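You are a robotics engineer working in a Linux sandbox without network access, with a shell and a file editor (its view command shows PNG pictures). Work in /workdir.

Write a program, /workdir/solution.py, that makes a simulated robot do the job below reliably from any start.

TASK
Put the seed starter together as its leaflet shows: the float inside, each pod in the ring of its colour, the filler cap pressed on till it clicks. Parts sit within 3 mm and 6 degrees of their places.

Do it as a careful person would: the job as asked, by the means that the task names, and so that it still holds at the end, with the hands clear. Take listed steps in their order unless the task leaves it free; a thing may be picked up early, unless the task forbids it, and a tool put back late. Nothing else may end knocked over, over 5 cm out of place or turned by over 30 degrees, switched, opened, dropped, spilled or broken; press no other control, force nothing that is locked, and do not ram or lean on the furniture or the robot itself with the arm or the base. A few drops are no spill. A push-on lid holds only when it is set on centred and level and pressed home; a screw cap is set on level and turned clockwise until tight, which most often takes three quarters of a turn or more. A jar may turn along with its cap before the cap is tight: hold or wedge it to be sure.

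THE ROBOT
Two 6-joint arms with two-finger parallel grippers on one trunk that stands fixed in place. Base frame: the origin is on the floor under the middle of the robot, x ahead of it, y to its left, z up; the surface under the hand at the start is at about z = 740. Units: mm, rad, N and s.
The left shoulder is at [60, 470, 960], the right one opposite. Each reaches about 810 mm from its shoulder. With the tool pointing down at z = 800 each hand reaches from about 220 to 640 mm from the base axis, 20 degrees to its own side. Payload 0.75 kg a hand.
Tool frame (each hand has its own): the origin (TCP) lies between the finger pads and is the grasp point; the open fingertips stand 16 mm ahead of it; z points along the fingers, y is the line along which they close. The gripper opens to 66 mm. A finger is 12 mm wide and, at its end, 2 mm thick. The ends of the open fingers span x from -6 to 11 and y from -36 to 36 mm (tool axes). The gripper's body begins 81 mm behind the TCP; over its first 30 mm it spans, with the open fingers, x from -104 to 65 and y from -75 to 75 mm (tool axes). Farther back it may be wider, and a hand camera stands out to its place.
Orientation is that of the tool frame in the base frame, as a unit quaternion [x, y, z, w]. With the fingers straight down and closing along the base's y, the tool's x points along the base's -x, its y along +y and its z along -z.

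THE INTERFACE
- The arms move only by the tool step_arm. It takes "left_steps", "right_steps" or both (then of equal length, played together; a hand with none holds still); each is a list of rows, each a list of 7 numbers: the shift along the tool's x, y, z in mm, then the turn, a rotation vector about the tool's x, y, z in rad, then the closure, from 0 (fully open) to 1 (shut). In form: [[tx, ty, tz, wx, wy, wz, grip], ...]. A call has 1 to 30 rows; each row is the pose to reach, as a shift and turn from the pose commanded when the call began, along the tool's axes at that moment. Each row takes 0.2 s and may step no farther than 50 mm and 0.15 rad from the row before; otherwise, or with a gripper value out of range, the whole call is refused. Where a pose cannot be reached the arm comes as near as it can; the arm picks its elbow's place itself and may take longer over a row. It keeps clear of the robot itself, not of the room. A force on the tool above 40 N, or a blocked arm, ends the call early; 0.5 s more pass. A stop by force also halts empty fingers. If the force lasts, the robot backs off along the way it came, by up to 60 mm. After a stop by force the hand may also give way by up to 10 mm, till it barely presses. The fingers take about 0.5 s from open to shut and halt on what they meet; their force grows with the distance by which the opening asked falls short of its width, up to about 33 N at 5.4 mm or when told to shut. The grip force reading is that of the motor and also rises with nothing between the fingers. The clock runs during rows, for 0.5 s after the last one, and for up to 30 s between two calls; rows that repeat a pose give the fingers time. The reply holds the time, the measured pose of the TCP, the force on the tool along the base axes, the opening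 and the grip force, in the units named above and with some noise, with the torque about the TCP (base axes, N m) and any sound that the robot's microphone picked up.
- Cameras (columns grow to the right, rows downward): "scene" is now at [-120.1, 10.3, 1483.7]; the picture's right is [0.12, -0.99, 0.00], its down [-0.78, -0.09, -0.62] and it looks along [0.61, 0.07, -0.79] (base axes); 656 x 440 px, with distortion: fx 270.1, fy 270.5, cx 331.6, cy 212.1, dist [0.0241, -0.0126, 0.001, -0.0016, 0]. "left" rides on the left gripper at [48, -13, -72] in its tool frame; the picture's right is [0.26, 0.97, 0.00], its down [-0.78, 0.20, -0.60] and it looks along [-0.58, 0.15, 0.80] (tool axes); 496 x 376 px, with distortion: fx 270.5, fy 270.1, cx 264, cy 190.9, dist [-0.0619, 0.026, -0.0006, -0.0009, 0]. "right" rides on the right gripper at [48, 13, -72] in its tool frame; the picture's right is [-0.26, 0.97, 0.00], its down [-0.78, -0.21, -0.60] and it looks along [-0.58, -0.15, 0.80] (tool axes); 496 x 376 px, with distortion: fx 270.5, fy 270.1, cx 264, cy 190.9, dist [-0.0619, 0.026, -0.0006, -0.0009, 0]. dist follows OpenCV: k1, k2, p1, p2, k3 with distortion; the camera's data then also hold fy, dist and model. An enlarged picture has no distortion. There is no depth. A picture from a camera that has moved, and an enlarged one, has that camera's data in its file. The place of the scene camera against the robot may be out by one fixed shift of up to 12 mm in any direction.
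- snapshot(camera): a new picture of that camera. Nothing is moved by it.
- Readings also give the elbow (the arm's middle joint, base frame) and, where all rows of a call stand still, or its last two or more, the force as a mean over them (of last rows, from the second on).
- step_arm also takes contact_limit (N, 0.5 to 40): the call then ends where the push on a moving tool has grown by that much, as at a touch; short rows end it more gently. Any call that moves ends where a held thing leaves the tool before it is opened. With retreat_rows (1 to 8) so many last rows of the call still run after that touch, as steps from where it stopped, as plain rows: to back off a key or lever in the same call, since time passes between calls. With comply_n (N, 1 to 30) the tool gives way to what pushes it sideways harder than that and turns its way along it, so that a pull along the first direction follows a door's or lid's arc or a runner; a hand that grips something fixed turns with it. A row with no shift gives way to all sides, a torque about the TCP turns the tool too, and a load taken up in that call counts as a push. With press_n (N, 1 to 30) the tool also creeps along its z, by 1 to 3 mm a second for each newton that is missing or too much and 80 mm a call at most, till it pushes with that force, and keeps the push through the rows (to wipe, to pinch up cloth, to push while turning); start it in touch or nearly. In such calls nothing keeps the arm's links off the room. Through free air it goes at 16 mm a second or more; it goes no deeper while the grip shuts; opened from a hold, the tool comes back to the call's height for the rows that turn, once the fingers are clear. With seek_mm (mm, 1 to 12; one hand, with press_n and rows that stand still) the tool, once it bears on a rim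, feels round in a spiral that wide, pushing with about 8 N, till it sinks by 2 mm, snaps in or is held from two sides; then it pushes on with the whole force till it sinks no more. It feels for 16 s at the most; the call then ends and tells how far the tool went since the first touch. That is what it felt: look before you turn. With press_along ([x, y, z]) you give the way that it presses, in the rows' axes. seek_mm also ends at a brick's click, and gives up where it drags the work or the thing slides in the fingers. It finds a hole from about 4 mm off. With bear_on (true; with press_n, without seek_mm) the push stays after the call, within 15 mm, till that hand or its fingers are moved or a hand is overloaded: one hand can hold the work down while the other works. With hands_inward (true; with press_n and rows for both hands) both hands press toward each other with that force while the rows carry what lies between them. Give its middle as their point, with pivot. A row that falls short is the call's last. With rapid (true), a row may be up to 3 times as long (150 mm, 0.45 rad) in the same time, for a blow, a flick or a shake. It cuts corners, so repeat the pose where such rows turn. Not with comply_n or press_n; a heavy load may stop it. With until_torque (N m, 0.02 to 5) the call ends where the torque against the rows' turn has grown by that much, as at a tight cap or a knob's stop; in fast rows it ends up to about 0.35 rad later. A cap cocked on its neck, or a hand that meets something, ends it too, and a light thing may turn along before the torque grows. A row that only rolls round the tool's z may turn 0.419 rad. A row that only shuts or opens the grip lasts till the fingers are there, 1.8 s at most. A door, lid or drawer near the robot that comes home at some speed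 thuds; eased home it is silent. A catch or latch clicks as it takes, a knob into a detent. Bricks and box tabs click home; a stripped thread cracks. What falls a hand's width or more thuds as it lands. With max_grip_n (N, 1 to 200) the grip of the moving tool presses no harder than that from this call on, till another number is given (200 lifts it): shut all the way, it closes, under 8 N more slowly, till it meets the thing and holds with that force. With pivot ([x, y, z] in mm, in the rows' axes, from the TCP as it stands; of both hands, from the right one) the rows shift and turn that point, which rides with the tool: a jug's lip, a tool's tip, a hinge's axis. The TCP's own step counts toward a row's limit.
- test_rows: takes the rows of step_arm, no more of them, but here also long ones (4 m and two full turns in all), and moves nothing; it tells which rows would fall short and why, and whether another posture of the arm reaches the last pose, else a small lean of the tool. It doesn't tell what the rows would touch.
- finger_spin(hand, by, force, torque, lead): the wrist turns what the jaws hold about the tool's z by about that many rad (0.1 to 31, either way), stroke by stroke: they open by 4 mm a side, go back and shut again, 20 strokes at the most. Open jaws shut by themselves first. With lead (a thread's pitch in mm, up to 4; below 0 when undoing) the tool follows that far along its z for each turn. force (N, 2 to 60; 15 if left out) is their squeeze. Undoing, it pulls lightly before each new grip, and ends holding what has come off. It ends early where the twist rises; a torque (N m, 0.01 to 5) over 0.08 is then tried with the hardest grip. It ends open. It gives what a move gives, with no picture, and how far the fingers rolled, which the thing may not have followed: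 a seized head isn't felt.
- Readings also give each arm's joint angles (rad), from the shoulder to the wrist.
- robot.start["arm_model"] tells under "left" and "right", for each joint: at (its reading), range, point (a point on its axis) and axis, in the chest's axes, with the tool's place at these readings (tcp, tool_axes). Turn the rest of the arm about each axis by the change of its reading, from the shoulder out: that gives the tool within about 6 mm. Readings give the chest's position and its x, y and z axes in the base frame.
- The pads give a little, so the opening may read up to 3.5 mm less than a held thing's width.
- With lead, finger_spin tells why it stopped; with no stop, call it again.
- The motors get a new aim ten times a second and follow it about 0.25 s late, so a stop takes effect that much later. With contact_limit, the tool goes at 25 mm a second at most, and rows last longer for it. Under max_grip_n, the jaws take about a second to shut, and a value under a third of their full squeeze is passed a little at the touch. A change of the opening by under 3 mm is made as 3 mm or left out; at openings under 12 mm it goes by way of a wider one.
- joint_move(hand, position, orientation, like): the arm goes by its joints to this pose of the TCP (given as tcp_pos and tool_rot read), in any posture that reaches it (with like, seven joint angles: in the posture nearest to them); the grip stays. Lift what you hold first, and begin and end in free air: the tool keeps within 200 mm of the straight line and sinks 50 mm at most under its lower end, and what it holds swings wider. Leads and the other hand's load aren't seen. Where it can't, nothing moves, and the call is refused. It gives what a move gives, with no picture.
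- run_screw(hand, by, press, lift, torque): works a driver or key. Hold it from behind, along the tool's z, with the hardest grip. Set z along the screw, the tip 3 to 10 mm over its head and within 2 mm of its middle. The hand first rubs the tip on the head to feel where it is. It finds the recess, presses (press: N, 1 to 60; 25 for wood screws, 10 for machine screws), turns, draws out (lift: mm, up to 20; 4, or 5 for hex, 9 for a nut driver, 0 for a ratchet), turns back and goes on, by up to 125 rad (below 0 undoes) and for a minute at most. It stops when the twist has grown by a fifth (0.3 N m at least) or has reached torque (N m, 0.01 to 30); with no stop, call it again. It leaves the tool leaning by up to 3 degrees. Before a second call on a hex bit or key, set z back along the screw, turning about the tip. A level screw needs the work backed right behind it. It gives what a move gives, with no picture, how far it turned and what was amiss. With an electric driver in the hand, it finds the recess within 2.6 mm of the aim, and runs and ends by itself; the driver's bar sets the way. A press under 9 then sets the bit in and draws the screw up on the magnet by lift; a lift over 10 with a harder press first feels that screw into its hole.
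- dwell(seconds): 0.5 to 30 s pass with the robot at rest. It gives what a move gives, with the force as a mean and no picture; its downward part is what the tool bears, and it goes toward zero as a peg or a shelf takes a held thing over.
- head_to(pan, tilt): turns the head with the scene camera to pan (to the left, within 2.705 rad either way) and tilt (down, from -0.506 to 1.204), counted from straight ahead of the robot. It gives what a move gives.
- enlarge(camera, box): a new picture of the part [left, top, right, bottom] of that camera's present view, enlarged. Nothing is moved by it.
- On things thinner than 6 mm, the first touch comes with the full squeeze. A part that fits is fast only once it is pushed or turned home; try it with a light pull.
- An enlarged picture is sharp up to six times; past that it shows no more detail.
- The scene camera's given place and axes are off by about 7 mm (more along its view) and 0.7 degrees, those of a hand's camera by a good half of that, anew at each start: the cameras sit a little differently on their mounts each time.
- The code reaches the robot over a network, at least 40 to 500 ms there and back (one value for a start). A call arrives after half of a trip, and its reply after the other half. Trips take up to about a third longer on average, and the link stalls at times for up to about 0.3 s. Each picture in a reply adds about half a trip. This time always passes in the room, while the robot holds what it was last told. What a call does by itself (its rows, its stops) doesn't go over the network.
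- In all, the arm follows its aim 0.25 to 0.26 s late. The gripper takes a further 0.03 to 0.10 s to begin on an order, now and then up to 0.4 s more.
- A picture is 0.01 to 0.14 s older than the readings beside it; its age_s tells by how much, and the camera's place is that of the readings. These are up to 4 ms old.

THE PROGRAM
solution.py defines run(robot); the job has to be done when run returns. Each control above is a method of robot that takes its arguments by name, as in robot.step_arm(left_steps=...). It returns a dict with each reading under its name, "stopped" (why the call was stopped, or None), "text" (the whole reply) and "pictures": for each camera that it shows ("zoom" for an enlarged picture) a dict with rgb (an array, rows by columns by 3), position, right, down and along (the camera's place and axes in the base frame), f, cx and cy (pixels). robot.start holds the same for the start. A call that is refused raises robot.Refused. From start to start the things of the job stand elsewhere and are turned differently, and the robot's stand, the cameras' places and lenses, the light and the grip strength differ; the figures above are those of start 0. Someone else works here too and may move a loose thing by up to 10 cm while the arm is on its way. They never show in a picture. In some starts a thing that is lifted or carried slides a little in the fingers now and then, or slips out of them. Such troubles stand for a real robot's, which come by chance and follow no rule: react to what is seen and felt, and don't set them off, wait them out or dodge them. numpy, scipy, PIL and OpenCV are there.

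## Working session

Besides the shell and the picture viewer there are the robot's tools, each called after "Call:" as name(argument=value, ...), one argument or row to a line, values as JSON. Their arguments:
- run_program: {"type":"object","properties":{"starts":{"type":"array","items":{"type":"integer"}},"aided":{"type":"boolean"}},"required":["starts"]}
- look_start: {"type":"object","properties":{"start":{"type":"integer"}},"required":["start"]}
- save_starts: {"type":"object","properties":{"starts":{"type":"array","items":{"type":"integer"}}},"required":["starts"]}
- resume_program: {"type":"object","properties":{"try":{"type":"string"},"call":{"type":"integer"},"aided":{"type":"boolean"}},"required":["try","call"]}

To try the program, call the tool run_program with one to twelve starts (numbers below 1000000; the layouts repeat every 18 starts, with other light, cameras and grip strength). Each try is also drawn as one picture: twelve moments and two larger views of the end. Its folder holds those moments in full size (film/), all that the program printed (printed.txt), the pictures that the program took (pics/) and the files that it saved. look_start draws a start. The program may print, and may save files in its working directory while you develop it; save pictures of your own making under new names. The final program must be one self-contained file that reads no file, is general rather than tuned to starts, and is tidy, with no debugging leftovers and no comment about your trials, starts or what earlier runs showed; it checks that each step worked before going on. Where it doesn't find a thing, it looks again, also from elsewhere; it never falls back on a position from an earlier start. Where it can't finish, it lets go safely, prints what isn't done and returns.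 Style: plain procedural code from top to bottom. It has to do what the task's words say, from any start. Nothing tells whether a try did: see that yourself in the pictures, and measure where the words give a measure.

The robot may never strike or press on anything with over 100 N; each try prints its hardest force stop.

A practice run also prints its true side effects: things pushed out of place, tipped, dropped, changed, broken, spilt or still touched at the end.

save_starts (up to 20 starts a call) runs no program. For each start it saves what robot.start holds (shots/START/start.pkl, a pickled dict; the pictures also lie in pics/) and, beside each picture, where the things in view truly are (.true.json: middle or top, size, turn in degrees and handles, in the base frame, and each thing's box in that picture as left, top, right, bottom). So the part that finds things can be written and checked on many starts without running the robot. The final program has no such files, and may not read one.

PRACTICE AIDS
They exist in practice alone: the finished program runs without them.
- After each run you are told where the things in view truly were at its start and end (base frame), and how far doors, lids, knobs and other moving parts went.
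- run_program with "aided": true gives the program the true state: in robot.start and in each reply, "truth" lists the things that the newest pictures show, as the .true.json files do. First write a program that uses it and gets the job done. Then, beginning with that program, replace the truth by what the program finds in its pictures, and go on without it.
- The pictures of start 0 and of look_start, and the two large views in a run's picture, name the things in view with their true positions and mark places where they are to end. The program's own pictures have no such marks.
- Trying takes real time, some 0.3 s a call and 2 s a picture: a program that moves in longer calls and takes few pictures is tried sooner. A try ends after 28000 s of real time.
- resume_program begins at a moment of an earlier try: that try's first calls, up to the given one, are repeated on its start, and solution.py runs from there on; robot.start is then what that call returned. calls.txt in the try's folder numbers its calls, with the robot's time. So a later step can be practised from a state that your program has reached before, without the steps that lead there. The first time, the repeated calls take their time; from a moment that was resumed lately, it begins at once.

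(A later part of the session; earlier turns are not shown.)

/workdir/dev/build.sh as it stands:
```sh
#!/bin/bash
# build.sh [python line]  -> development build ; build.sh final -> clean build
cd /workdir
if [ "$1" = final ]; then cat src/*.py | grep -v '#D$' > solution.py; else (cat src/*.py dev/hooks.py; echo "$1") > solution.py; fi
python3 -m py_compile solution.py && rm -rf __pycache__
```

```bash
cd /workdir; cat src/80_job.py dev/hooks.py dev/resume.py dev/show.py
```

```text
# ---------------------------------------------------------------- taking a part

# Where the fingers take a part, how wide it is there, from which sides and how far leaning (degrees), how hard (N),
# how far they open, and how far the part goes into its seat.
ANY_SIDE = range(-180, 180, 10)
GRASPS = {
    "tank": dict(point=(-80.5, 0, 70), width=9, sides=(-90, 90), leans=(0, 35), force=200, open=34, depth=0),
    "float": dict(point=(0, 0, 82), width=12, sides=ANY_SIDE, leans=(0, 30), force=200, open=34, depth=16),
    "deck": dict(point=(0, 0, 15), width=13, sides=(-90, 90), leans=(0, 25), force=200, open=34, depth=31),
    "cap": dict(point=(0, 0, 9), width=41, sides=ANY_SIDE, leans=(0, 15), force=200, open=58, depth=12),
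    "pod": dict(point=(0, 0, 54.5), width=44, sides=ANY_SIDE, leans=(0, 40), force=14, open=58, depth=46),
    "dome": dict(point=(0, 0, 11), width=43, sides=ANY_SIDE, leans=(0, 30), force=9, open=57, depth=18),
    "post": dict(point=(0, 0, 145), width=22, sides=(0,), leans=(20, 35), force=200, open=44, depth=35),
    "lamp": dict(point=(50, 0, 11), width=28, sides=(0,), leans=(0, 30), force=200, open=48, depth=24),
}
BACK = 60  # how far behind a grasp the tool stops to look


def grasp_of(kind, side, lean):
    """The tool's pose in a part's frame."""
    R = rz(np.radians(side)) @ ry(-np.radians(lean)) @ np.diag([-1, 1, -1])
    return pose(GRASPS[kind]["point"], R) @ pose(-PINCH)


def merit(hand, T, lift, points, things):
    """How good a tool pose is to come to, to leave and to lift from; below 0 it will not do."""
    effort = max(strain(hand, P) for P in (T, T @ pose((0, 0, -BACK)), shifted(T, (0, 0, lift))))
    if effort >= 1:
        return -effort
    room = min(clearance(points, T @ pose((0, 0, -back)), things) for back in (0, 25))
    return min(room - 2, 8) * (1 - 0.7 * effort ** 2) if room > 2 else room - 3


def plan(thing, place, base=None):
    """The best way to take a thing to a place: (merit, hand, tool's pose on the thing, the place as it is turned)."""
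    kind, way = thing["kind"], GRASPS[thing["kind"]]
    points, options = np.minimum(hand_points(way["open"]), (999, 999, 7)), []  # the very tips may go near the ground
    lift = 35 if kind != "tank" else 0
    for hand in HANDS:
        for lean in range(way["leans"][0], way["leans"][1] + 1, 5):
            grasps = [grasp_of(kind, side, lean) for side in way["sides"]]
            taking = np.array([merit(hand, thing["T"] @ grasp, lift, points, known(thing)) for grasp in grasps])
            if taking.max() < 0:
                continue
            leaving = np.array([merit(hand, place @ grasp, way["depth"] + 25, points, known(thing))
                                for grasp in grasps])
            a, b = (taking.argmax(), leaving.argmax()) if kind in ROUND else [np.minimum(taking, leaving).argmax()] * 2
            value = min(taking[a], leaving[b])
            options.append((value + 0.1 * (taking[a] + leaving[b]) * (value > 0) - lean * value / 150, hand, grasps[a],
                            place @ grasps[b] @ inv(grasps[a])))
    return max(options, key=lambda option: option[0], default=(-np.inf, None, None, None))


def still_holds(hand):
    arm = ARM[hand]
    return arm["gap"] > arm["width"] - max(4.5, 0.2 * arm["width"]) and arm["gap"] > 0.7


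def take(robot, hand, thing, grasp):
    """Goes to a thing, looks at it from near by, and shuts the fingers on it."""
    arm, way = ARM[hand], GRASPS[thing["kind"]]
    arm["grip"] = 1 - way["open"] / 66
    travel(robot, hand, thing["T"] @ grasp @ pose((0, 0, -BACK)))
    look_at(robot, hand, thing)
    glide(robot, hand, thing["T"] @ grasp @ pose((0, 0, -25)))
    look_at(robot, hand, thing)
    settle(robot, hand, thing["T"] @ grasp @ pose((0, 0, -25)), PINCH, [2.5, 2.5, 5, 2, 2, 2], 3)
    glide(robot, hand, thing["T"] @ grasp, 10)
    look_at(robot, hand, thing)
    settle(robot, hand, thing["T"] @ grasp, PINCH, [1.5, 1.5, 1.3, 1.5, 1.5, 1.5], 5)
    set_jaws(robot, hand, 0, way["force"])
    arm["width"] = way["width"]
    note("shut", name_of(thing), arm["gap"], DEV["log"][-1][2][hand + "_gripper_force"])  #D
    if not still_holds(hand) or arm["gap"] > way["width"] + 4:
        raise Setback(f"the fingers missed the {name_of(thing)}")
    hold = inv(tool(hand)) @ thing["T"]
    arm.update(held=thing, hold=shifted(hold, (0, -apply(hold, way["point"])[1], 0)))


def lift(robot, hand, height):
    """Lifts the held thing straight up, and checks that it came along."""
    glide(robot, hand, shifted(tool(hand), (0, 0, height)), 12)
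    if not still_holds(hand):
        raise Setback(f"the {name_of(ARM[hand]['held'])} slipped out of the fingers")


def release(robot, hand):
    """Opens the fingers and draws the hand back."""
    arm = ARM[hand]
    set_jaws(robot, hand, min(arm["gap"] + 16, 66))
    arm["held"] = None
    glide(robot, hand, tool(hand) @ pose((0, 0, -BACK)), 15)


# ---------------------------------------------------------------- setting a part in its place


def height_over(thing, place):
    """How high the leading point of a part is over its place."""
    return apply(inv(place) @ thing["T"], SEATS[thing["kind"]]["tip"])[2]


def aim(hand, place, height):
    """The tool's pose that holds its part at a height over a place."""
    return place @ pose((0, 0, height)) @ inv(ARM[hand]["hold"])


# For each part: how high over its seat it begins to enter, how finely it is lined up there (3 x mm, 3 x degrees),
# the point that leads, and how hard it is pushed home (N).
SEATS = {
    "float": dict(entry=16, leeway=[1.0, 1.0, 2.5, 1.5, 1.5, 3], tip=(0, 0, 0), push=3),
    "deck": dict(entry=8, leeway=[0.9, 0.9, 2.5, 0.8, 0.8, 0.35], tip=(0, 0, 0), push=5),
    "cap": dict(entry=12, leeway=[1.0, 1.0, 2.5, 2.5, 2.5, 3], tip=(0, 0, 0), push=2),
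    "pod": dict(entry=46, leeway=[2.0, 2.0, 3.0, 2.5, 2.5, 3], tip=(0, 0, 10), push=3),
    "dome": dict(entry=8, leeway=[1.0, 1.0, 2.5, 2.5, 2.5, 3], tip=(0, 0, 0), push=3),
    "post": dict(entry=35, leeway=[0.9, 0.9, 2.5, 0.8, 0.8, 1.5], tip=(0, 0, 0), push=2),
    "lamp": dict(entry=24, leeway=[0.8, 0.8, 2.5, 1.0, 1.0, 1.0], tip=(104, 0, 0), push=3),
}


def line_up(robot, hand, base, spot):
    """Brings the held part to just over its entry, till the cameras show it in line with its seat."""
    arm = ARM[hand]
    seat = SEATS[arm["held"]["kind"]]
    height, leeway = seat["entry"] + 5, np.array(seat["leeway"])
    for attempt in range(4):
        goal, tip = aim(hand, base["T"] @ spot, height), apply(arm["hold"], seat["tip"])
        if norm(difference(goal, tool(hand)) / DEGREES) > 5:
            glide(robot, hand, goal, 10)
        settle(robot, hand, goal, tip, leeway, 5)
        observe(robot, hand, base)
        miss = difference(aim(hand, base["T"] @ spot, height) @ pose(tip), tool(hand) @ pose(tip)) / DEGREES
        note("lined", miss)  #D
        if max(norm(miss[:2]) / leeway[0], *np.abs(miss[2:] / leeway[2:])) < 1.4:
            return


def wiggle(robot, hand, place, radius, push):
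    """Rubs the held part round on what it rests on, pressing lightly."""
    arm = ARM[hand]
    height = max(height_over(arm["held"], place) - 1, 0)
    turns = np.linspace(0, 4 * np.pi, 18)
    sizes = radius * np.minimum(1, np.minimum(turns + 0.5, 4 * np.pi - turns) / 2)
    path = [joints(hand, shifted(aim(hand, place, height), (r * np.cos(a), r * np.sin(a), 0)))[0]
            for a, r in zip(turns, sizes)]
    follow(robot, hand, path, push, apply(arm["hold"], SEATS[arm["held"]["kind"]]["tip"]))


def put_in(robot, hand, base, spot):
    arm = ARM[hand]
    thing = arm["held"]
    seat, depth = SEATS[thing["kind"]], GRASPS[thing["kind"]]["depth"]
    travel(robot, hand, aim(hand, base["T"] @ spot, depth + 25))
    arm["clicked"] = False
    observe(robot, hand, base)
    if depth > seat["entry"] + 5:
        glide(robot, hand, aim(hand, base["T"] @ spot, depth + 4), 10)
    for attempt in range(4):
        line_up(robot, hand, base, spot)
        place, tip = base["T"] @ spot, apply(arm["hold"], seat["tip"])
        glide(robot, hand, aim(hand, place, max(seat["entry"] - 9, 0)), 4, push=0)
        note("enter", misfit(thing, thing["T"], place), arm["force"])  #D
        if height_over(thing, place) > max(seat["entry"] - 5, 4):
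            wiggle(robot, hand, place, 2.5, 4)
            note("wiggled", misfit(thing, thing["T"], place), arm["force"])  #D
        if not parked(OTHER[hand]):
            observe(robot, hand, base)
            place = base["T"] @ spot
            note("entered", misfit(thing, thing["T"], place))  #D
        if height_over(thing, place) < seat["entry"] - 4:
            break
    glide(robot, hand, aim(hand, place, 0), 7, push=seat["push"], tip=tip)
    thing["shape"] = shape_of(thing["kind"], thing["colour"], seated=True)
    for attempt in range(3):
        note("down", misfit(thing, thing["T"], place), arm["force"])  #D
        observe(robot, hand, base)
        place = base["T"] @ spot
        aside, height, turn = misfit(thing, thing["T"], place)
        note("seen", aside, height, turn)  #D
        if thing["kind"] == "cap" or height < 2.5 and turn < 2 * seat["leeway"][3]:
            break
        wiggle(robot, hand, place, 2, seat["push"] + 2)
    follow(robot, hand, [arm["q"]] * 2, 0)
    release(robot, hand)
    look_at(robot, hand, thing)
    step = difference(inv(base["T"] @ spot) @ thing["T"], pose())
    note("left", step / DEGREES)  #D
    if thing["kind"] == "cap" and not arm["clicked"]:
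        press_home(robot, hand, thing)
    thing["on"] = base
    thing["T"] = base["T"] @ spot @ nudged(pose(), step * (1, 1, 0, 0, 0, 1))


def press_home(robot, hand, cap):
    """Presses on the middle of the cap with shut fingers, harder and harder, till it clicks."""
    arm, tip = ARM[hand], (4.2, 0, 17.7)
    set_jaws(robot, hand, 0, 15)
    touch = pose(apply(cap["T"], (0, 0, 15)), tool(hand)[:3, :3]) @ pose(np.negative(tip))
    glide(robot, hand, shifted(touch, (0, 0, 8)), 10)
    settle(robot, hand, shifted(touch, (0, 0, 8)), tip, [1.5, 1.5, 3, 3, 3, 5], 4)
    glide(robot, hand, shifted(touch, (0, 0, -2)), 4, push=3, tip=tip)
    for force in (8, 12, 16, 20, 24, 28):
        if not arm["clicked"]:
            follow(robot, hand, [joints(hand, shifted(touch, (0, 0, -2)))[0]] * 2, force, tip)
            note("press", force, difference(tool(hand), touch) / DEGREES, arm["force"], arm["clicked"])  #D
    glide(robot, hand, shifted(touch, (0, 0, 50)), 12)
    set_jaws(robot, hand, 50)
    if not arm["clicked"]:
        raise Setback("the cap did not click")


def set_down(robot, hand, place):
    """Stands the held thing on the table."""
    travel(robot, hand, aim(hand, place, 30))
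    locate(robot, hand)
    glide(robot, hand, aim(hand, place, 6), 10)
    settle(robot, hand, aim(hand, place, 6), PINCH, [3, 3, 2, 2, 2, 9], 3)
    glide(robot, hand, aim(hand, place, -1), 5, push=0)
    release(robot, hand)


def set_aside(robot, thing, keep_out):
    """Stands a thing on a free spot of the table, off the given points."""
    body = skin(thing["kind"])
    spots = [pose((x, y, TABLE), thing["T"][:3, :3]) for x in range(280, 580, 20) for y in range(-480, 500, 20)]
    spots.sort(key=lambda T: norm(T[:3, 3] - thing["T"][:3, 3]))
    for spot in spots:
        if distance(keep_out, [dict(thing, T=spot)]) > 45 and distance(apply(spot, body), known(thing)) > 28:
            value, hand, grasp, place = plan(thing, spot)
            if value > 0:
                take(robot, hand, thing, grasp)
                lift(robot, hand, 30)
                return set_down(robot, hand, place)
    raise Setback(f"there is no room to set the {name_of(thing)} aside")


WORKPLACE = pose((310, 18, TABLE))  # where both arms reach all of the tank


def draw_tank_near(robot):
    """Slides the tank to the workplace, or first takes a part out of its way."""
    tank = one("tank")
    step = difference(WORKPLACE, tank["T"])
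    swept = np.vstack([apply(nudged(tank["T"], step * s), skin("tank")) for s in np.linspace(0, 1, 12)])
    for thing in known(*assembly()):
        if thing["kind"] in ROUND and distance(swept, [thing]) < 14:
            return set_aside(robot, thing, swept)
    value, hand, grasp, _ = plan(tank, WORKPLACE)
    note("plan tank", value, hand)  #D
    take(robot, hand, tank, grasp)
    glide(robot, hand, shifted(aim(hand, WORKPLACE, 0), (0, 0, 1)), 12, push=0)
    release(robot, hand)


def fit_next(robot, kind):
    """Takes a part of a kind and sets it in its place. The far places come first, as the hand leans over the rest."""
    options = [(thing, base, place) for thing in known() if thing["kind"] == kind and not thing["on"]
               for base, place in places(thing)]
    options.sort(key=lambda option: norm(option[0]["T"][:2, 3] - SHOULDER["right"][:2]) / 10
                 - norm(option[2][:2, 3] - SHOULDER["right"][:2]))
    for thing, base, place in options:
        value, hand, grasp, place = plan(thing, place)
        note("plan", name_of(thing), thing["T"][:3, 3], value, hand, grasp is not None and np.degrees(np.pi - lean_of(grasp)))  #D
        if value > 0:
            spot = inv(base["T"]) @ place
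            if kind in ("post", "lamp"):
                busy = np.vstack([skin(kind), apply(grasp, hand_points(GRASPS[kind]["open"]))])
                busy = np.vstack([apply(place, busy) + (0, 0, height) for height in (0, 30, 60)])
                watch(robot, OTHER[hand], apply(place, np.add(SEATS[kind]["tip"], (0, 0, SEATS[kind]["entry"]))), busy)
            take(robot, hand, thing, grasp)
            lift(robot, hand, 35)
            return put_in(robot, hand, base, spot)
    raise Setback(f"no {kind} can be taken to its place")


ORDER = ("float", "deck", "cap", "pod", "dome", "post", "lamp")


def undone():
    return [thing for kind in ORDER for thing in THINGS if thing["kind"] == kind and not thing["on"]]


def run(robot):
    begin(robot)
    first_survey(robot)
    for attempt in range(40):
        if not undone():
            break
        note("=====", undone()[0]["kind"])  #D
        if norm(one("tank")["T"][:2, 3] - WORKPLACE[:2, 3]) > 30:
            draw_tank_near(robot)
        else:
            fit_next(robot, undone()[0]["kind"])
        for hand in HANDS:
            park(robot, hand)
        survey(robot)


# ---- development hooks
import pickle, time, traceback
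np.set_printoptions(suppress=True, precision=2, linewidth=220)
DEV = dict(log=[], clock=0.0, t0=time.time(), n=0)


def short(x):
    if isinstance(x, (float, np.floating)):
        return f"{x:.2f}"
    if isinstance(x, np.ndarray):
        return "[" + " ".join(f"{v:.1f}" for v in x.ravel()) + "]"
    if isinstance(x, (list, tuple)):
        return "(" + " ".join(str(short(v)) for v in x) + ")"
    return x


def note(*a):
    print(f"[{len(DEV['log'])} {DEV['clock']:.0f}s]", *[short(x) for x in a], flush=True, file=DEV["file"])


def keep_picture(view, hand=None):
    """Remembers the state beside a picture, so that it can be drawn afterwards."""
    call = max(k for k, (n, a, r) in enumerate(DEV["log"]) if a.get("camera") == (hand or "scene"))
    DEV["views"][call] = dict(T=tool(hand) @ ARM[hand]["mount"] if hand else view["T"], hand=hand,
                              things=[(t["kind"], t["colour"], t["T"].copy(), t["shape"]) for t in known()],
                              arm={h: dict(ARM[h], held=bool(ARM[h]["held"])) for h in HANDS})


class Logged:
    def __init__(self, robot):
        self.robot, self.start, self.Refused = robot, robot.start, robot.Refused

    def __getattr__(self, name):
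        def call(**k):
            r = getattr(self.robot, name)(**k)
            DEV["clock"] = r.get("clock", DEV["clock"])
            DEV["log"].append((name, k, dict(r, pictures={c: {a: b for a, b in p.items() if a != "rgb"} for c, p in r["pictures"].items()})))
            if name not in ("snapshot", "enlarge"):
                ex = [x for x in r["text"].split("\n") if not x.startswith(("clock", "left_", "right_", "chest", "head", "left joints", "right joints", "stops so"))]
                if ex or r["stopped"]:
                    note("!!", name, r["stopped"], ex)
            return r
        return call


_undone = undone


def undone():
    limit = DEV.get("limit", {})
    return [t for t in _undone() if sum(1 for o in THINGS if o["kind"] == t["kind"] and o["on"]) < limit.get(t["kind"], 9)]


_survey = survey


def survey(robot, *a, **k):
    result = _survey(robot, *a, **k)
    DEV.setdefault("states", {})[DEV.get("base", 0) + len(DEV["log"])] = pickle.dumps(dict(
        things=[dict(t, shape=None) for t in THINGS if 0] or [(t["kind"], t["colour"], t["T"], [o is t["on"] for o in THINGS],
                 {a: b for a, b in t.items() if a not in ("kind", "colour", "T", "on", "shape")}) for t in THINGS],
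        arm={h: dict(ARM[h], backdrop=0, held=None) for h in HANDS},
        scene=dict(SCENE, whole=dict(SCENE["whole"], image=SCENE["whole"]["image"].shape, maps={}))))
    note("state", DEV.get("base", 0) + len(DEV["log"]))
    return result


def resume(base, text):
    import base64
    global begin, first_survey
    state = pickle.loads(base64.b64decode(text))
    DEV["base"] = base

    def begin(robot):
        ARM.update(state["arm"])
        SCENE.update(state["scene"])
        SCENE["whole"]["image"] = np.zeros(SCENE["whole"]["image"], np.float32)
        take_in(robot.start)

    def first_survey(robot):
        THINGS[:] = [dict(rest, kind=k, colour=c, T=T, on=None, shape=shape_of(k, c, any(on))) for k, c, T, on, rest in state["things"]]
        for t, s in zip(THINGS, state["things"]):
            t["on"] = THINGS[s[3].index(True)] if any(s[3]) else None


_run = run


def run(robot):
    DEV.update(log=[], views={}, t0=time.time(), file=open("notes.txt", "w") if not DEV.get("replay") else None)
    c0 = time.process_time()
    try:
        _run(Logged(robot))
    except Exception:
        print(traceback.format_exc())
    note("real", time.time() - DEV["t0"], "cpu", time.process_time() - c0)
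    DEV.get("replay") or pickle.dump((dict(robot.start, pictures={}), DEV["log"]), open("log.pkl", "wb"))
    DEV.get("replay") or pickle.dump(dict(DEV["views"], moves=DEV.get("moves"), states=DEV.get("states")), open("views.pkl", "wb"))
# resume.py RUN STATE [python line] -> builds a solution.py that starts from a saved state
import sys,pickle,base64,subprocess
S=pickle.load(open(f'/workdir/runs/{sys.argv[1]}/views.pkl','rb'))['states']
n=int(sys.argv[2]);assert n in S,list(S)
subprocess.run(['/workdir/dev/build.sh',f'resume({n},{base64.b64encode(S[n])!r})\n'+(sys.argv[3] if len(sys.argv)>3 else '')])
print('resume at call',n)
# show.py run call [call...]  (call = one less than the number in the notes)
exec(open('/workdir/dev/lib.py').read())
run=sys.argv[1];ims=[];raw='raw' in sys.argv
for c in [a for a in sys.argv[2:] if a!='raw']:
    v,items=kept(run,int(c));im=draw(v,[] if raw else items,scale=2)
    im=cv2.resize(im,(800,int(800*im.shape[0]/im.shape[1])),interpolation=cv2.INTER_AREA)
    cv2.putText(im,c,(5,25),0,0.8,(0,255,255),2);ims.append(im)
sheet(ims,2 if len(ims)<5 else 3,width=1800)
```

View /workdir/start0/pics/000_scene.png

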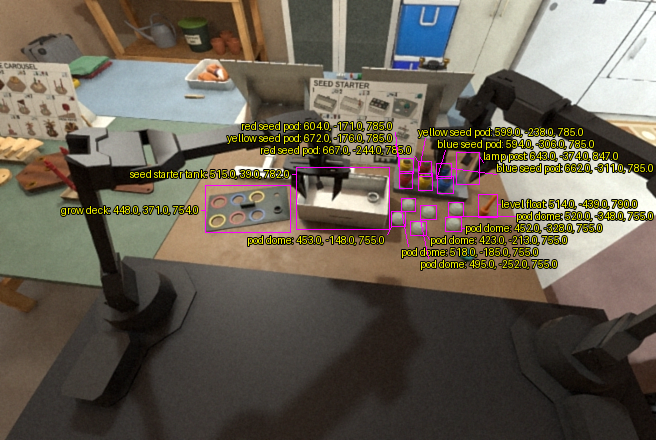

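```bash
cd /workdir; cat /tmp/sub.py; cat dev/lib.py; ls runs; cat runs/018_start20/notes.txt | grep -v "settle\|slides" | cut -c1-260 | tail -50
```

```text
def sub(f,a,b,n=1):
    f='/workdir/'+f
    s=open(f).read()
    assert a in s,(f,a)
    open(f,'w').write(s.replace(a,b) if n==0 else s.replace(a,b,n))
def between(f,a,b,new):
    f='/workdir/'+f
    s=open(f).read();i=s.index(a);j=s.index(b,i) if b else len(s)
    open(f,'w').write(s[:i]+new+s[j:])
import glob,sys,pickle,json
sys.path.insert(0,'/workdir/dev')
from util import pics,rect
for _f in sorted(glob.glob('/workdir/src/*.py')):
    exec(compile(open(_f).read(),_f,'exec'))
def note(*a):print(*[round(x,2) if isinstance(x,float) else x for x in a])
def keep_picture(*a):pass
DEV={}
np.set_printoptions(suppress=True,precision=2,linewidth=200)
def draw(view,items,others=(),scale=2,terms=True):
    im=cv2.resize(np.clip(view['image'][...,::-1],0,255).astype(np.uint8),None,fx=scale,fy=scale,interpolation=cv2.INTER_CUBIC)
    if view['cover'] is not None:
        c,_=cv2.findContours(cv2.resize(view['cover'],None,fx=scale,fy=scale,interpolation=cv2.INTER_NEAREST),cv2.RETR_LIST,cv2.CHAIN_APPROX_SIMPLE)
        cv2.drawContours(im,c,-1,(255,0,255),1)
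    for k,(shape,T) in enumerate(items):
        e=edges_in_view(view,[(shape,pose())],T,list(others)+[x for j,x in enumerate(items) if j!=k])
        if len(e[0])<2:continue
        px,n=edge_pixels(view,T,e);o,s=match_edges(view,px,n,e[3],1)
        for p,a,b in zip(px,o,s):
            cv2.circle(im,tuple(np.round((p+0.5)*scale*16-8).astype(int)),14,(0,255,0) if abs(a)<1.2 and b>0.2 else (0,0,255),-1,cv2.LINE_AA,4)
    return im
def sheet(ims,nc,out='/workdir/pics/a.png',width=1600):
    H=max(i.shape[0] for i in ims);W=max(i.shape[1] for i in ims);nr=(len(ims)+nc-1)//nc
    M=np.zeros((H*nr,W*nc,3),np.uint8)
    for k,i in enumerate(ims):M[k//nc*H:k//nc*H+i.shape[0],k%nc*W:k%nc*W+i.shape[1]]=i
    if M.shape[1]>width:M=cv2.resize(M,None,fx=width/M.shape[1],fy=width/M.shape[1],interpolation=cv2.INTER_AREA)
    cv2.imwrite(out,M)
from scipy.spatial import cKDTree
def dims(maker,par,free,obs,spreads=(6,4,3,2,1.5,1,1),psig=3.0):
    """obs: list of dict(views,T,sigma,others)"""
    par=dict(par);par0=dict(par)
    for spread in spreads:
        n=len(free);H=np.zeros((n+6*len(obs),)*2);g=np.zeros(len(H));S=maker(**par)
        SP=[maker(**{**par,k:par[k]+0.02}) for k in free];tot=0;ok=0
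        for j,o in enumerate(obs):
            o.setdefault('prior',o['T'].copy())
            for v in o['views']:
                e=edges_in_view(v,[(S,pose())],o['T'],o.get('others',()))
                if len(e[0])<5:continue
                off,w,J=edge_terms(v,o['T'],e,spread);w=np.minimum(w/0.4,1)**2;px,nr=edge_pixels(v,o['T'],e)
                A=np.zeros((len(off),len(H)));A[:,n+6*j:n+6*j+6]=J
                for i,s in enumerate(SP):
                    e2=edges_in_view(v,[(s,pose())],o['T'],o.get('others',()))
                    d,k=cKDTree(e2[0]).query(e[0])
                    A[:,i]=np.sum((project(v,apply(o['T'],e2[0][k]))-px)*nr,1)/0.02*(d<0.15)
                w=w/(1+(off/(0.9*spread))**2)**2*0.3
                H+=A.T@(A*w[:,None]);g+=A.T@(w*off);tot+=len(off);ok+=(np.abs(off)<1.2).sum()
            b=1/(np.array(o['sigma'])*np.r_[1,1,1,[np.pi/180]*3])**2
            s=slice(n+6*j,n+6*j+6);H[s,s]+=np.diag(b);g[s]+=b*difference(o['prior'],o['T'])
        H[:n,:n]+=np.eye(n)/psig**2;g[:n]+=np.array([par0[k]-par[k] for k in free])/psig**2
        x=np.linalg.solve(H,g)
        for i,k in enumerate(free):par[k]+=x[i]
        for j,o in enumerate(obs):o['T']=nudged(o['T'],x[n+6*j:n+6*j+6])
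    sd=np.sqrt(np.diag(np.linalg.inv(H)))
    print(f'{ok}/{tot}',' '.join(f'{k}={par[k]:.2f}({sd[i]:.2f})' for i,k in enumerate(free)))
    return par
def crop(view,shape,T,im,scale=2,m=25):
    e=edges_in_view(view,[(shape,pose())],T);px=project(view,apply(T,e[0]))*scale
    a=np.maximum(px.min(0)-m,0).astype(int);b=(px.max(0)+m).astype(int)
    c=im[a[1]:b[1],a[0]:b[0]];f=min(530/c.shape[1],440/c.shape[0])
    return cv2.resize(c,None,fx=f,fy=f,interpolation=cv2.INTER_AREA if f<1 else cv2.INTER_CUBIC)
import inspect
def defaults(f):return {k:v.default for k,v in inspect.signature(f).parameters.items()}
DEG=np.array([1,1,1,57.3,57.3,57.3])
def load_log(run):
    st,L=pickle.load(open(f'/workdir/runs/{run}/log.pkl','rb'))
    F=[f for f in sorted(glob.glob(f'/workdir/runs/{run}/pics/*.png'),key=lambda f:int(f.split('/')[-1].split('_')[0]))]
    n=sum(len(x[2]['pictures']) for x in L);F=F[len(F)-n:]
    for x in L:
        for p in x[2]['pictures'].values():p['file']=F.pop(0)
    return st,L
def with_rgb(r):
    return dict(r,pictures={c:dict(p,rgb=cv2.imread(p['file'])[...,::-1].copy()) for c,p in r['pictures'].items()})
class Done(BaseException):pass
class Replay:
    class Refused(Exception):pass
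    def __init__(s,run,stop=None):s.start,s.L=load_log(run);s.i=0;s.stop=stop
    def __getattr__(s,name):
        def call(**k):
            if s.i>=len(s.L) or s.i==s.stop:raise Done()
            n,a,r=s.L[s.i]
            if n!=name or a.get('camera')!=k.get('camera'):print('replay diverged at',s.i,n,name);raise Done()
            s.i+=1;return with_rgb(r)
        return call

def kept(run,call):
    """The view of a call, with the state that the program had then."""
    st,L=load_log(run);V=pickle.load(open(f'/workdir/runs/{run}/views.pkl','rb'))
    v=make_view(list(with_rgb(L[call][2])['pictures'].values())[0])
    if call not in V:return v,[]
    k=V[call];v['T']=k['T'];ARM.update(k['arm']);cover_arms(v,k['hand'])
    return v,[(t[3] if len(t)>3 else shape_of(t[0],t[1]),t[2]) for t in k['things']]
002_start0
003_start0
004_start0
005_start0
006_start0
007_start0
008_start0
008_start6
009_start1
009_start11
009_start14
009_start3
009_start8
010_start2
011_start2
012_start20
013_start20
014_start20
015_start20
016_start20
017_start20
018_start20
[79 322s] assembly [-0.0 0.0 0.0 0.0 -0.0 -0.0] 0.83 0.83 False
[81 322s] observe [-0.1 -0.3 -0.0 -0.1 0.2 0.0] [-1.9 -1.9 -0.1 -0.8 0.6 0.1] [-0.0 -0.0 0.0 -0.0 -0.0 -0.0] [-0.0 -0.0 0.0 -0.0 -0.0 -0.0] ((0.85 138) (0.94 45) (0.91 70) (0.00 0) (0.83 1522) (0.77 565) (0.00 0) (0.00 0) (0.00 0)) sd [0.3 0.2 1.3 0.2 0.2 0.4]
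[81 322s] entered (0.35 27.94 0.76)
[82 326s] down (2.54 2.65 0.68) [3.7 7.1 7.2]
[83 326s] assembly [-0.1 -0.1 0.0 0.0 -0.0 0.0] 0.83 0.83 False
[85 326s] observe [-0.5 -1.0 -4.2 -0.1 0.2 -0.1] [1.6 -1.5 0.0 -0.6 -0.6 0.2] [-0.0 -0.0 0.1 -0.0 -0.0 -0.0] [-0.0 0.0 0.0 -0.0 -0.0 -0.0] ((0.86 152) (0.90 25) (0.92 65) (1.00 6) (0.83 1524) (0.77 562) (0.00 0) (0.00 0) (0.00 0)) sd [0.3 0.3 0.5 0.3 0.2 0.5]
[85 326s] seen 0.26 -1.57 0.26
[89 334s] look_at post [1.0 0.9 -0.6 0.2 -0.5 -0.5] [-0.7 -1.3 -0.6 0.1 -0.1 -0.5] ((0.98 150) (0.81 347))
[89 334s] left [-0.7 -0.3 -2.4 0.2 -0.0 -0.5]
[89 334s] travel left [469.0 466.4 1044.3] height 894.43 spare 0 (54 261)
[90 339s] travel right [470.2 -472.6 1041.9] height 1042.46 spare -0.73 (15 263)
[97 344s] assembly [0.2 0.1 -0.0 -0.0 0.0 0.0] 0.86 0.87 False
[97 344s] state 233
[97 344s] ===== lamp
[97 344s] plan lamp [637.4 379.3 739.9] 6.73 left 30.00
[97 344s] watch ((260 [386.6 -162.1 1064.2]))
[97 344s] travel right [386.6 -162.1 1064.2] height 1043.96 spare 0 (262 173)
[98 354s] travel left [654.2 375.6 814.9] height 814.92 spare 0 (260 34)
[100 357s] locate 1 [4.9 -0.1 3.7 -1.1 -1.5 -0.5] 0.97 292
[100 357s] look_at lamp [0.0 -0.0 -0.1 -0.0 -0.0 -0.0] [-0.0 -0.0 0.0 0.0 0.0 0.0] ((0.97 292) (0.00 0))
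[102 360s] look_at lamp [0.2 -0.1 -0.3 -0.0 -0.2 -0.0] [-0.2 0.2 0.0 0.0 0.1 0.2] ((0.92 363) (0.00 0))
[104 362s] look_at lamp [0.1 -0.1 -0.6 -0.1 -0.1 0.0] [-0.2 0.3 0.2 0.1 0.0 0.1] ((0.89 328) (0.00 0))
[106 366s] shut lamp 27.40 20.90
[107 367s] travel left [364.0 19.1 1035.2] height 1056.03 spare 0 (19 25)
[109 374s] assembly [0.0 0.1 0.0 0.0 0.0 0.0] 0.85 0.84 False
[110 374s] locate 6 [-3.7 -2.7 1.4 -2.3 -0.7 0.1] 0.73 111
[111 374s] locate 1 [1.7 6.5 4.4 3.0 -0.2 -0.6] 0.89 751
[111 374s] observe [-0.7 -3.4 3.2 0.2 1.0 0.3] [1.8 0.1 -1.8 0.0 -1.3 0.5] [0.1 -0.0 -0.0 0.0 0.0 0.0] [0.6 -0.6 -1.2 0.1 0.1 0.2] ((0.75 238) (0.35 68) (0.62 101) (0.00 0) (0.86 18) (0.96 91) (0.00 0) (0.84 1312) (0.79 458)) sd [0.4 1.5 0.6 0.4 0.3 0.6]
[113 379s] assembly [-0.1 0.0 0.0 0.0 0.0 -0.0] 0.83 0.83 False
[115 379s] observe [-0.1 -0.2 -0.5 0.3 0.3 -0.0] [0.1 0.1 -0.1 -0.0 -0.1 -0.0] [0.1 -0.0 -0.0 0.0 0.0 0.0] [0.1 -0.9 -0.7 0.1 -0.0 0.4] ((0.73 230) (0.33 62) (0.79 107) (0.00 0) (0.48 6) (0.95 79) (0.00 0) (0.83 1310) (0.82 393)) sd [0.4 1.5 0.7 0.4 0.3 0.7]
[115 379s] lined [-0.1 0.2 1.3 -0.4 0.1 0.6]
[116 384s] enter (0.27 12.87 0.19) [-0.2 -0.3 -0.1]
[117 384s] assembly [0.0 -0.0 0.0 -0.0 -0.0 -0.0] 0.83 0.83 False
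[119 384s] observe [-3.7 -0.1 -4.4 0.2 -1.5 0.1] [0.4 0.0 -0.5 -0.0 -0.4 -0.0] [-0.1 -0.0 0.0 0.0 -0.0 -0.0] [-0.5 0.1 0.0 -0.1 -0.1 0.2] ((0.74 233) (0.49 105) (0.31 46) (0.00 0) (0.00 0) (0.89 55) (0.00 0) (0.84 1326) (0.85 361)) sd [0.6 2.0 1.2 0.6 0.4 0.7]
[119 384s] entered (2.80 7.97 1.78)
[120 388s] down (7.37 -3.92 2.11) [-1.2 0.4 6.7]
[121 388s] assembly [-0.1 0.0 -0.0 -0.0 0.0 -0.0] 0.89 0.88 False
[123 388s] observe [3.6 -0.3 1.4 -0.6 0.5 0.5] [0.2 -0.7 -3.8 0.2 -5.2 0.4] [-0.0 0.0 0.0 -0.0 -0.0 -0.0] [-2.1 -1.0 -0.9 -0.1 -0.7 0.6] ((0.83 242) (0.40 85) (0.84 131) (0.87 18) (0.00 0) (0.97 62) (0.00 0) (0.88 1097) (0.81 312)) sd [0.4 1.3 0.5 0.3 0.3 0.7]
[123 388s] seen 2.50 -5.61 2.14
[124 395s] down (5.10 -2.68 2.78) [3.9 -3.6 3.3]
[125 395s] assembly [0.0 0.0 0.0 0.0 0.0 -0.0] 0.88 0.88 False
[127 395s] observe [2.2 0.8 0.6 0.4 0.2 -0.7] [0.9 -0.0 -3.9 0.3 -5.2 -0.0] [-0.0 -0.0 0.0 0.0 -0.0 -0.0] [-2.0 -0.8 -0.6 0.1 -0.7 0.2] ((0.80 222) (0.63 167) (0.81 124) (0.76 18) (0.00 0) (0.93 59) (0.00 0) (0.88 1082) (0.81 309)) sd [0.4 1.2 0.5 0.3 0.3 0.6]
[127 395s] seen 0.43 -5.50 1.76
[131 403s] look_at lamp [-1.6 -0.6 1.2 -0.4 -0.5 0.4] [3.4 2.7 -0.2 0.1 -0.0 -0.1] ((0.94 310) (0.86 127))
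[131 403s] left [0.1 0.9 -5.6 -0.4 -1.2 -0.9]
[131 403s] travel left [467.4 463.8 1048.7] height 1035.51 spare 0 (35 259)
[132 408s] travel right [472.4 -470.0 1045.9] height 1045.90 spare 0 (91 260)
[139 413s] assembly [0.1 -0.1 -0.0 -0.0 -0.0 0.0] 0.67 0.67 False
[139 413s] state 275
[139 413s] real 214.10 cpu 24.97
```

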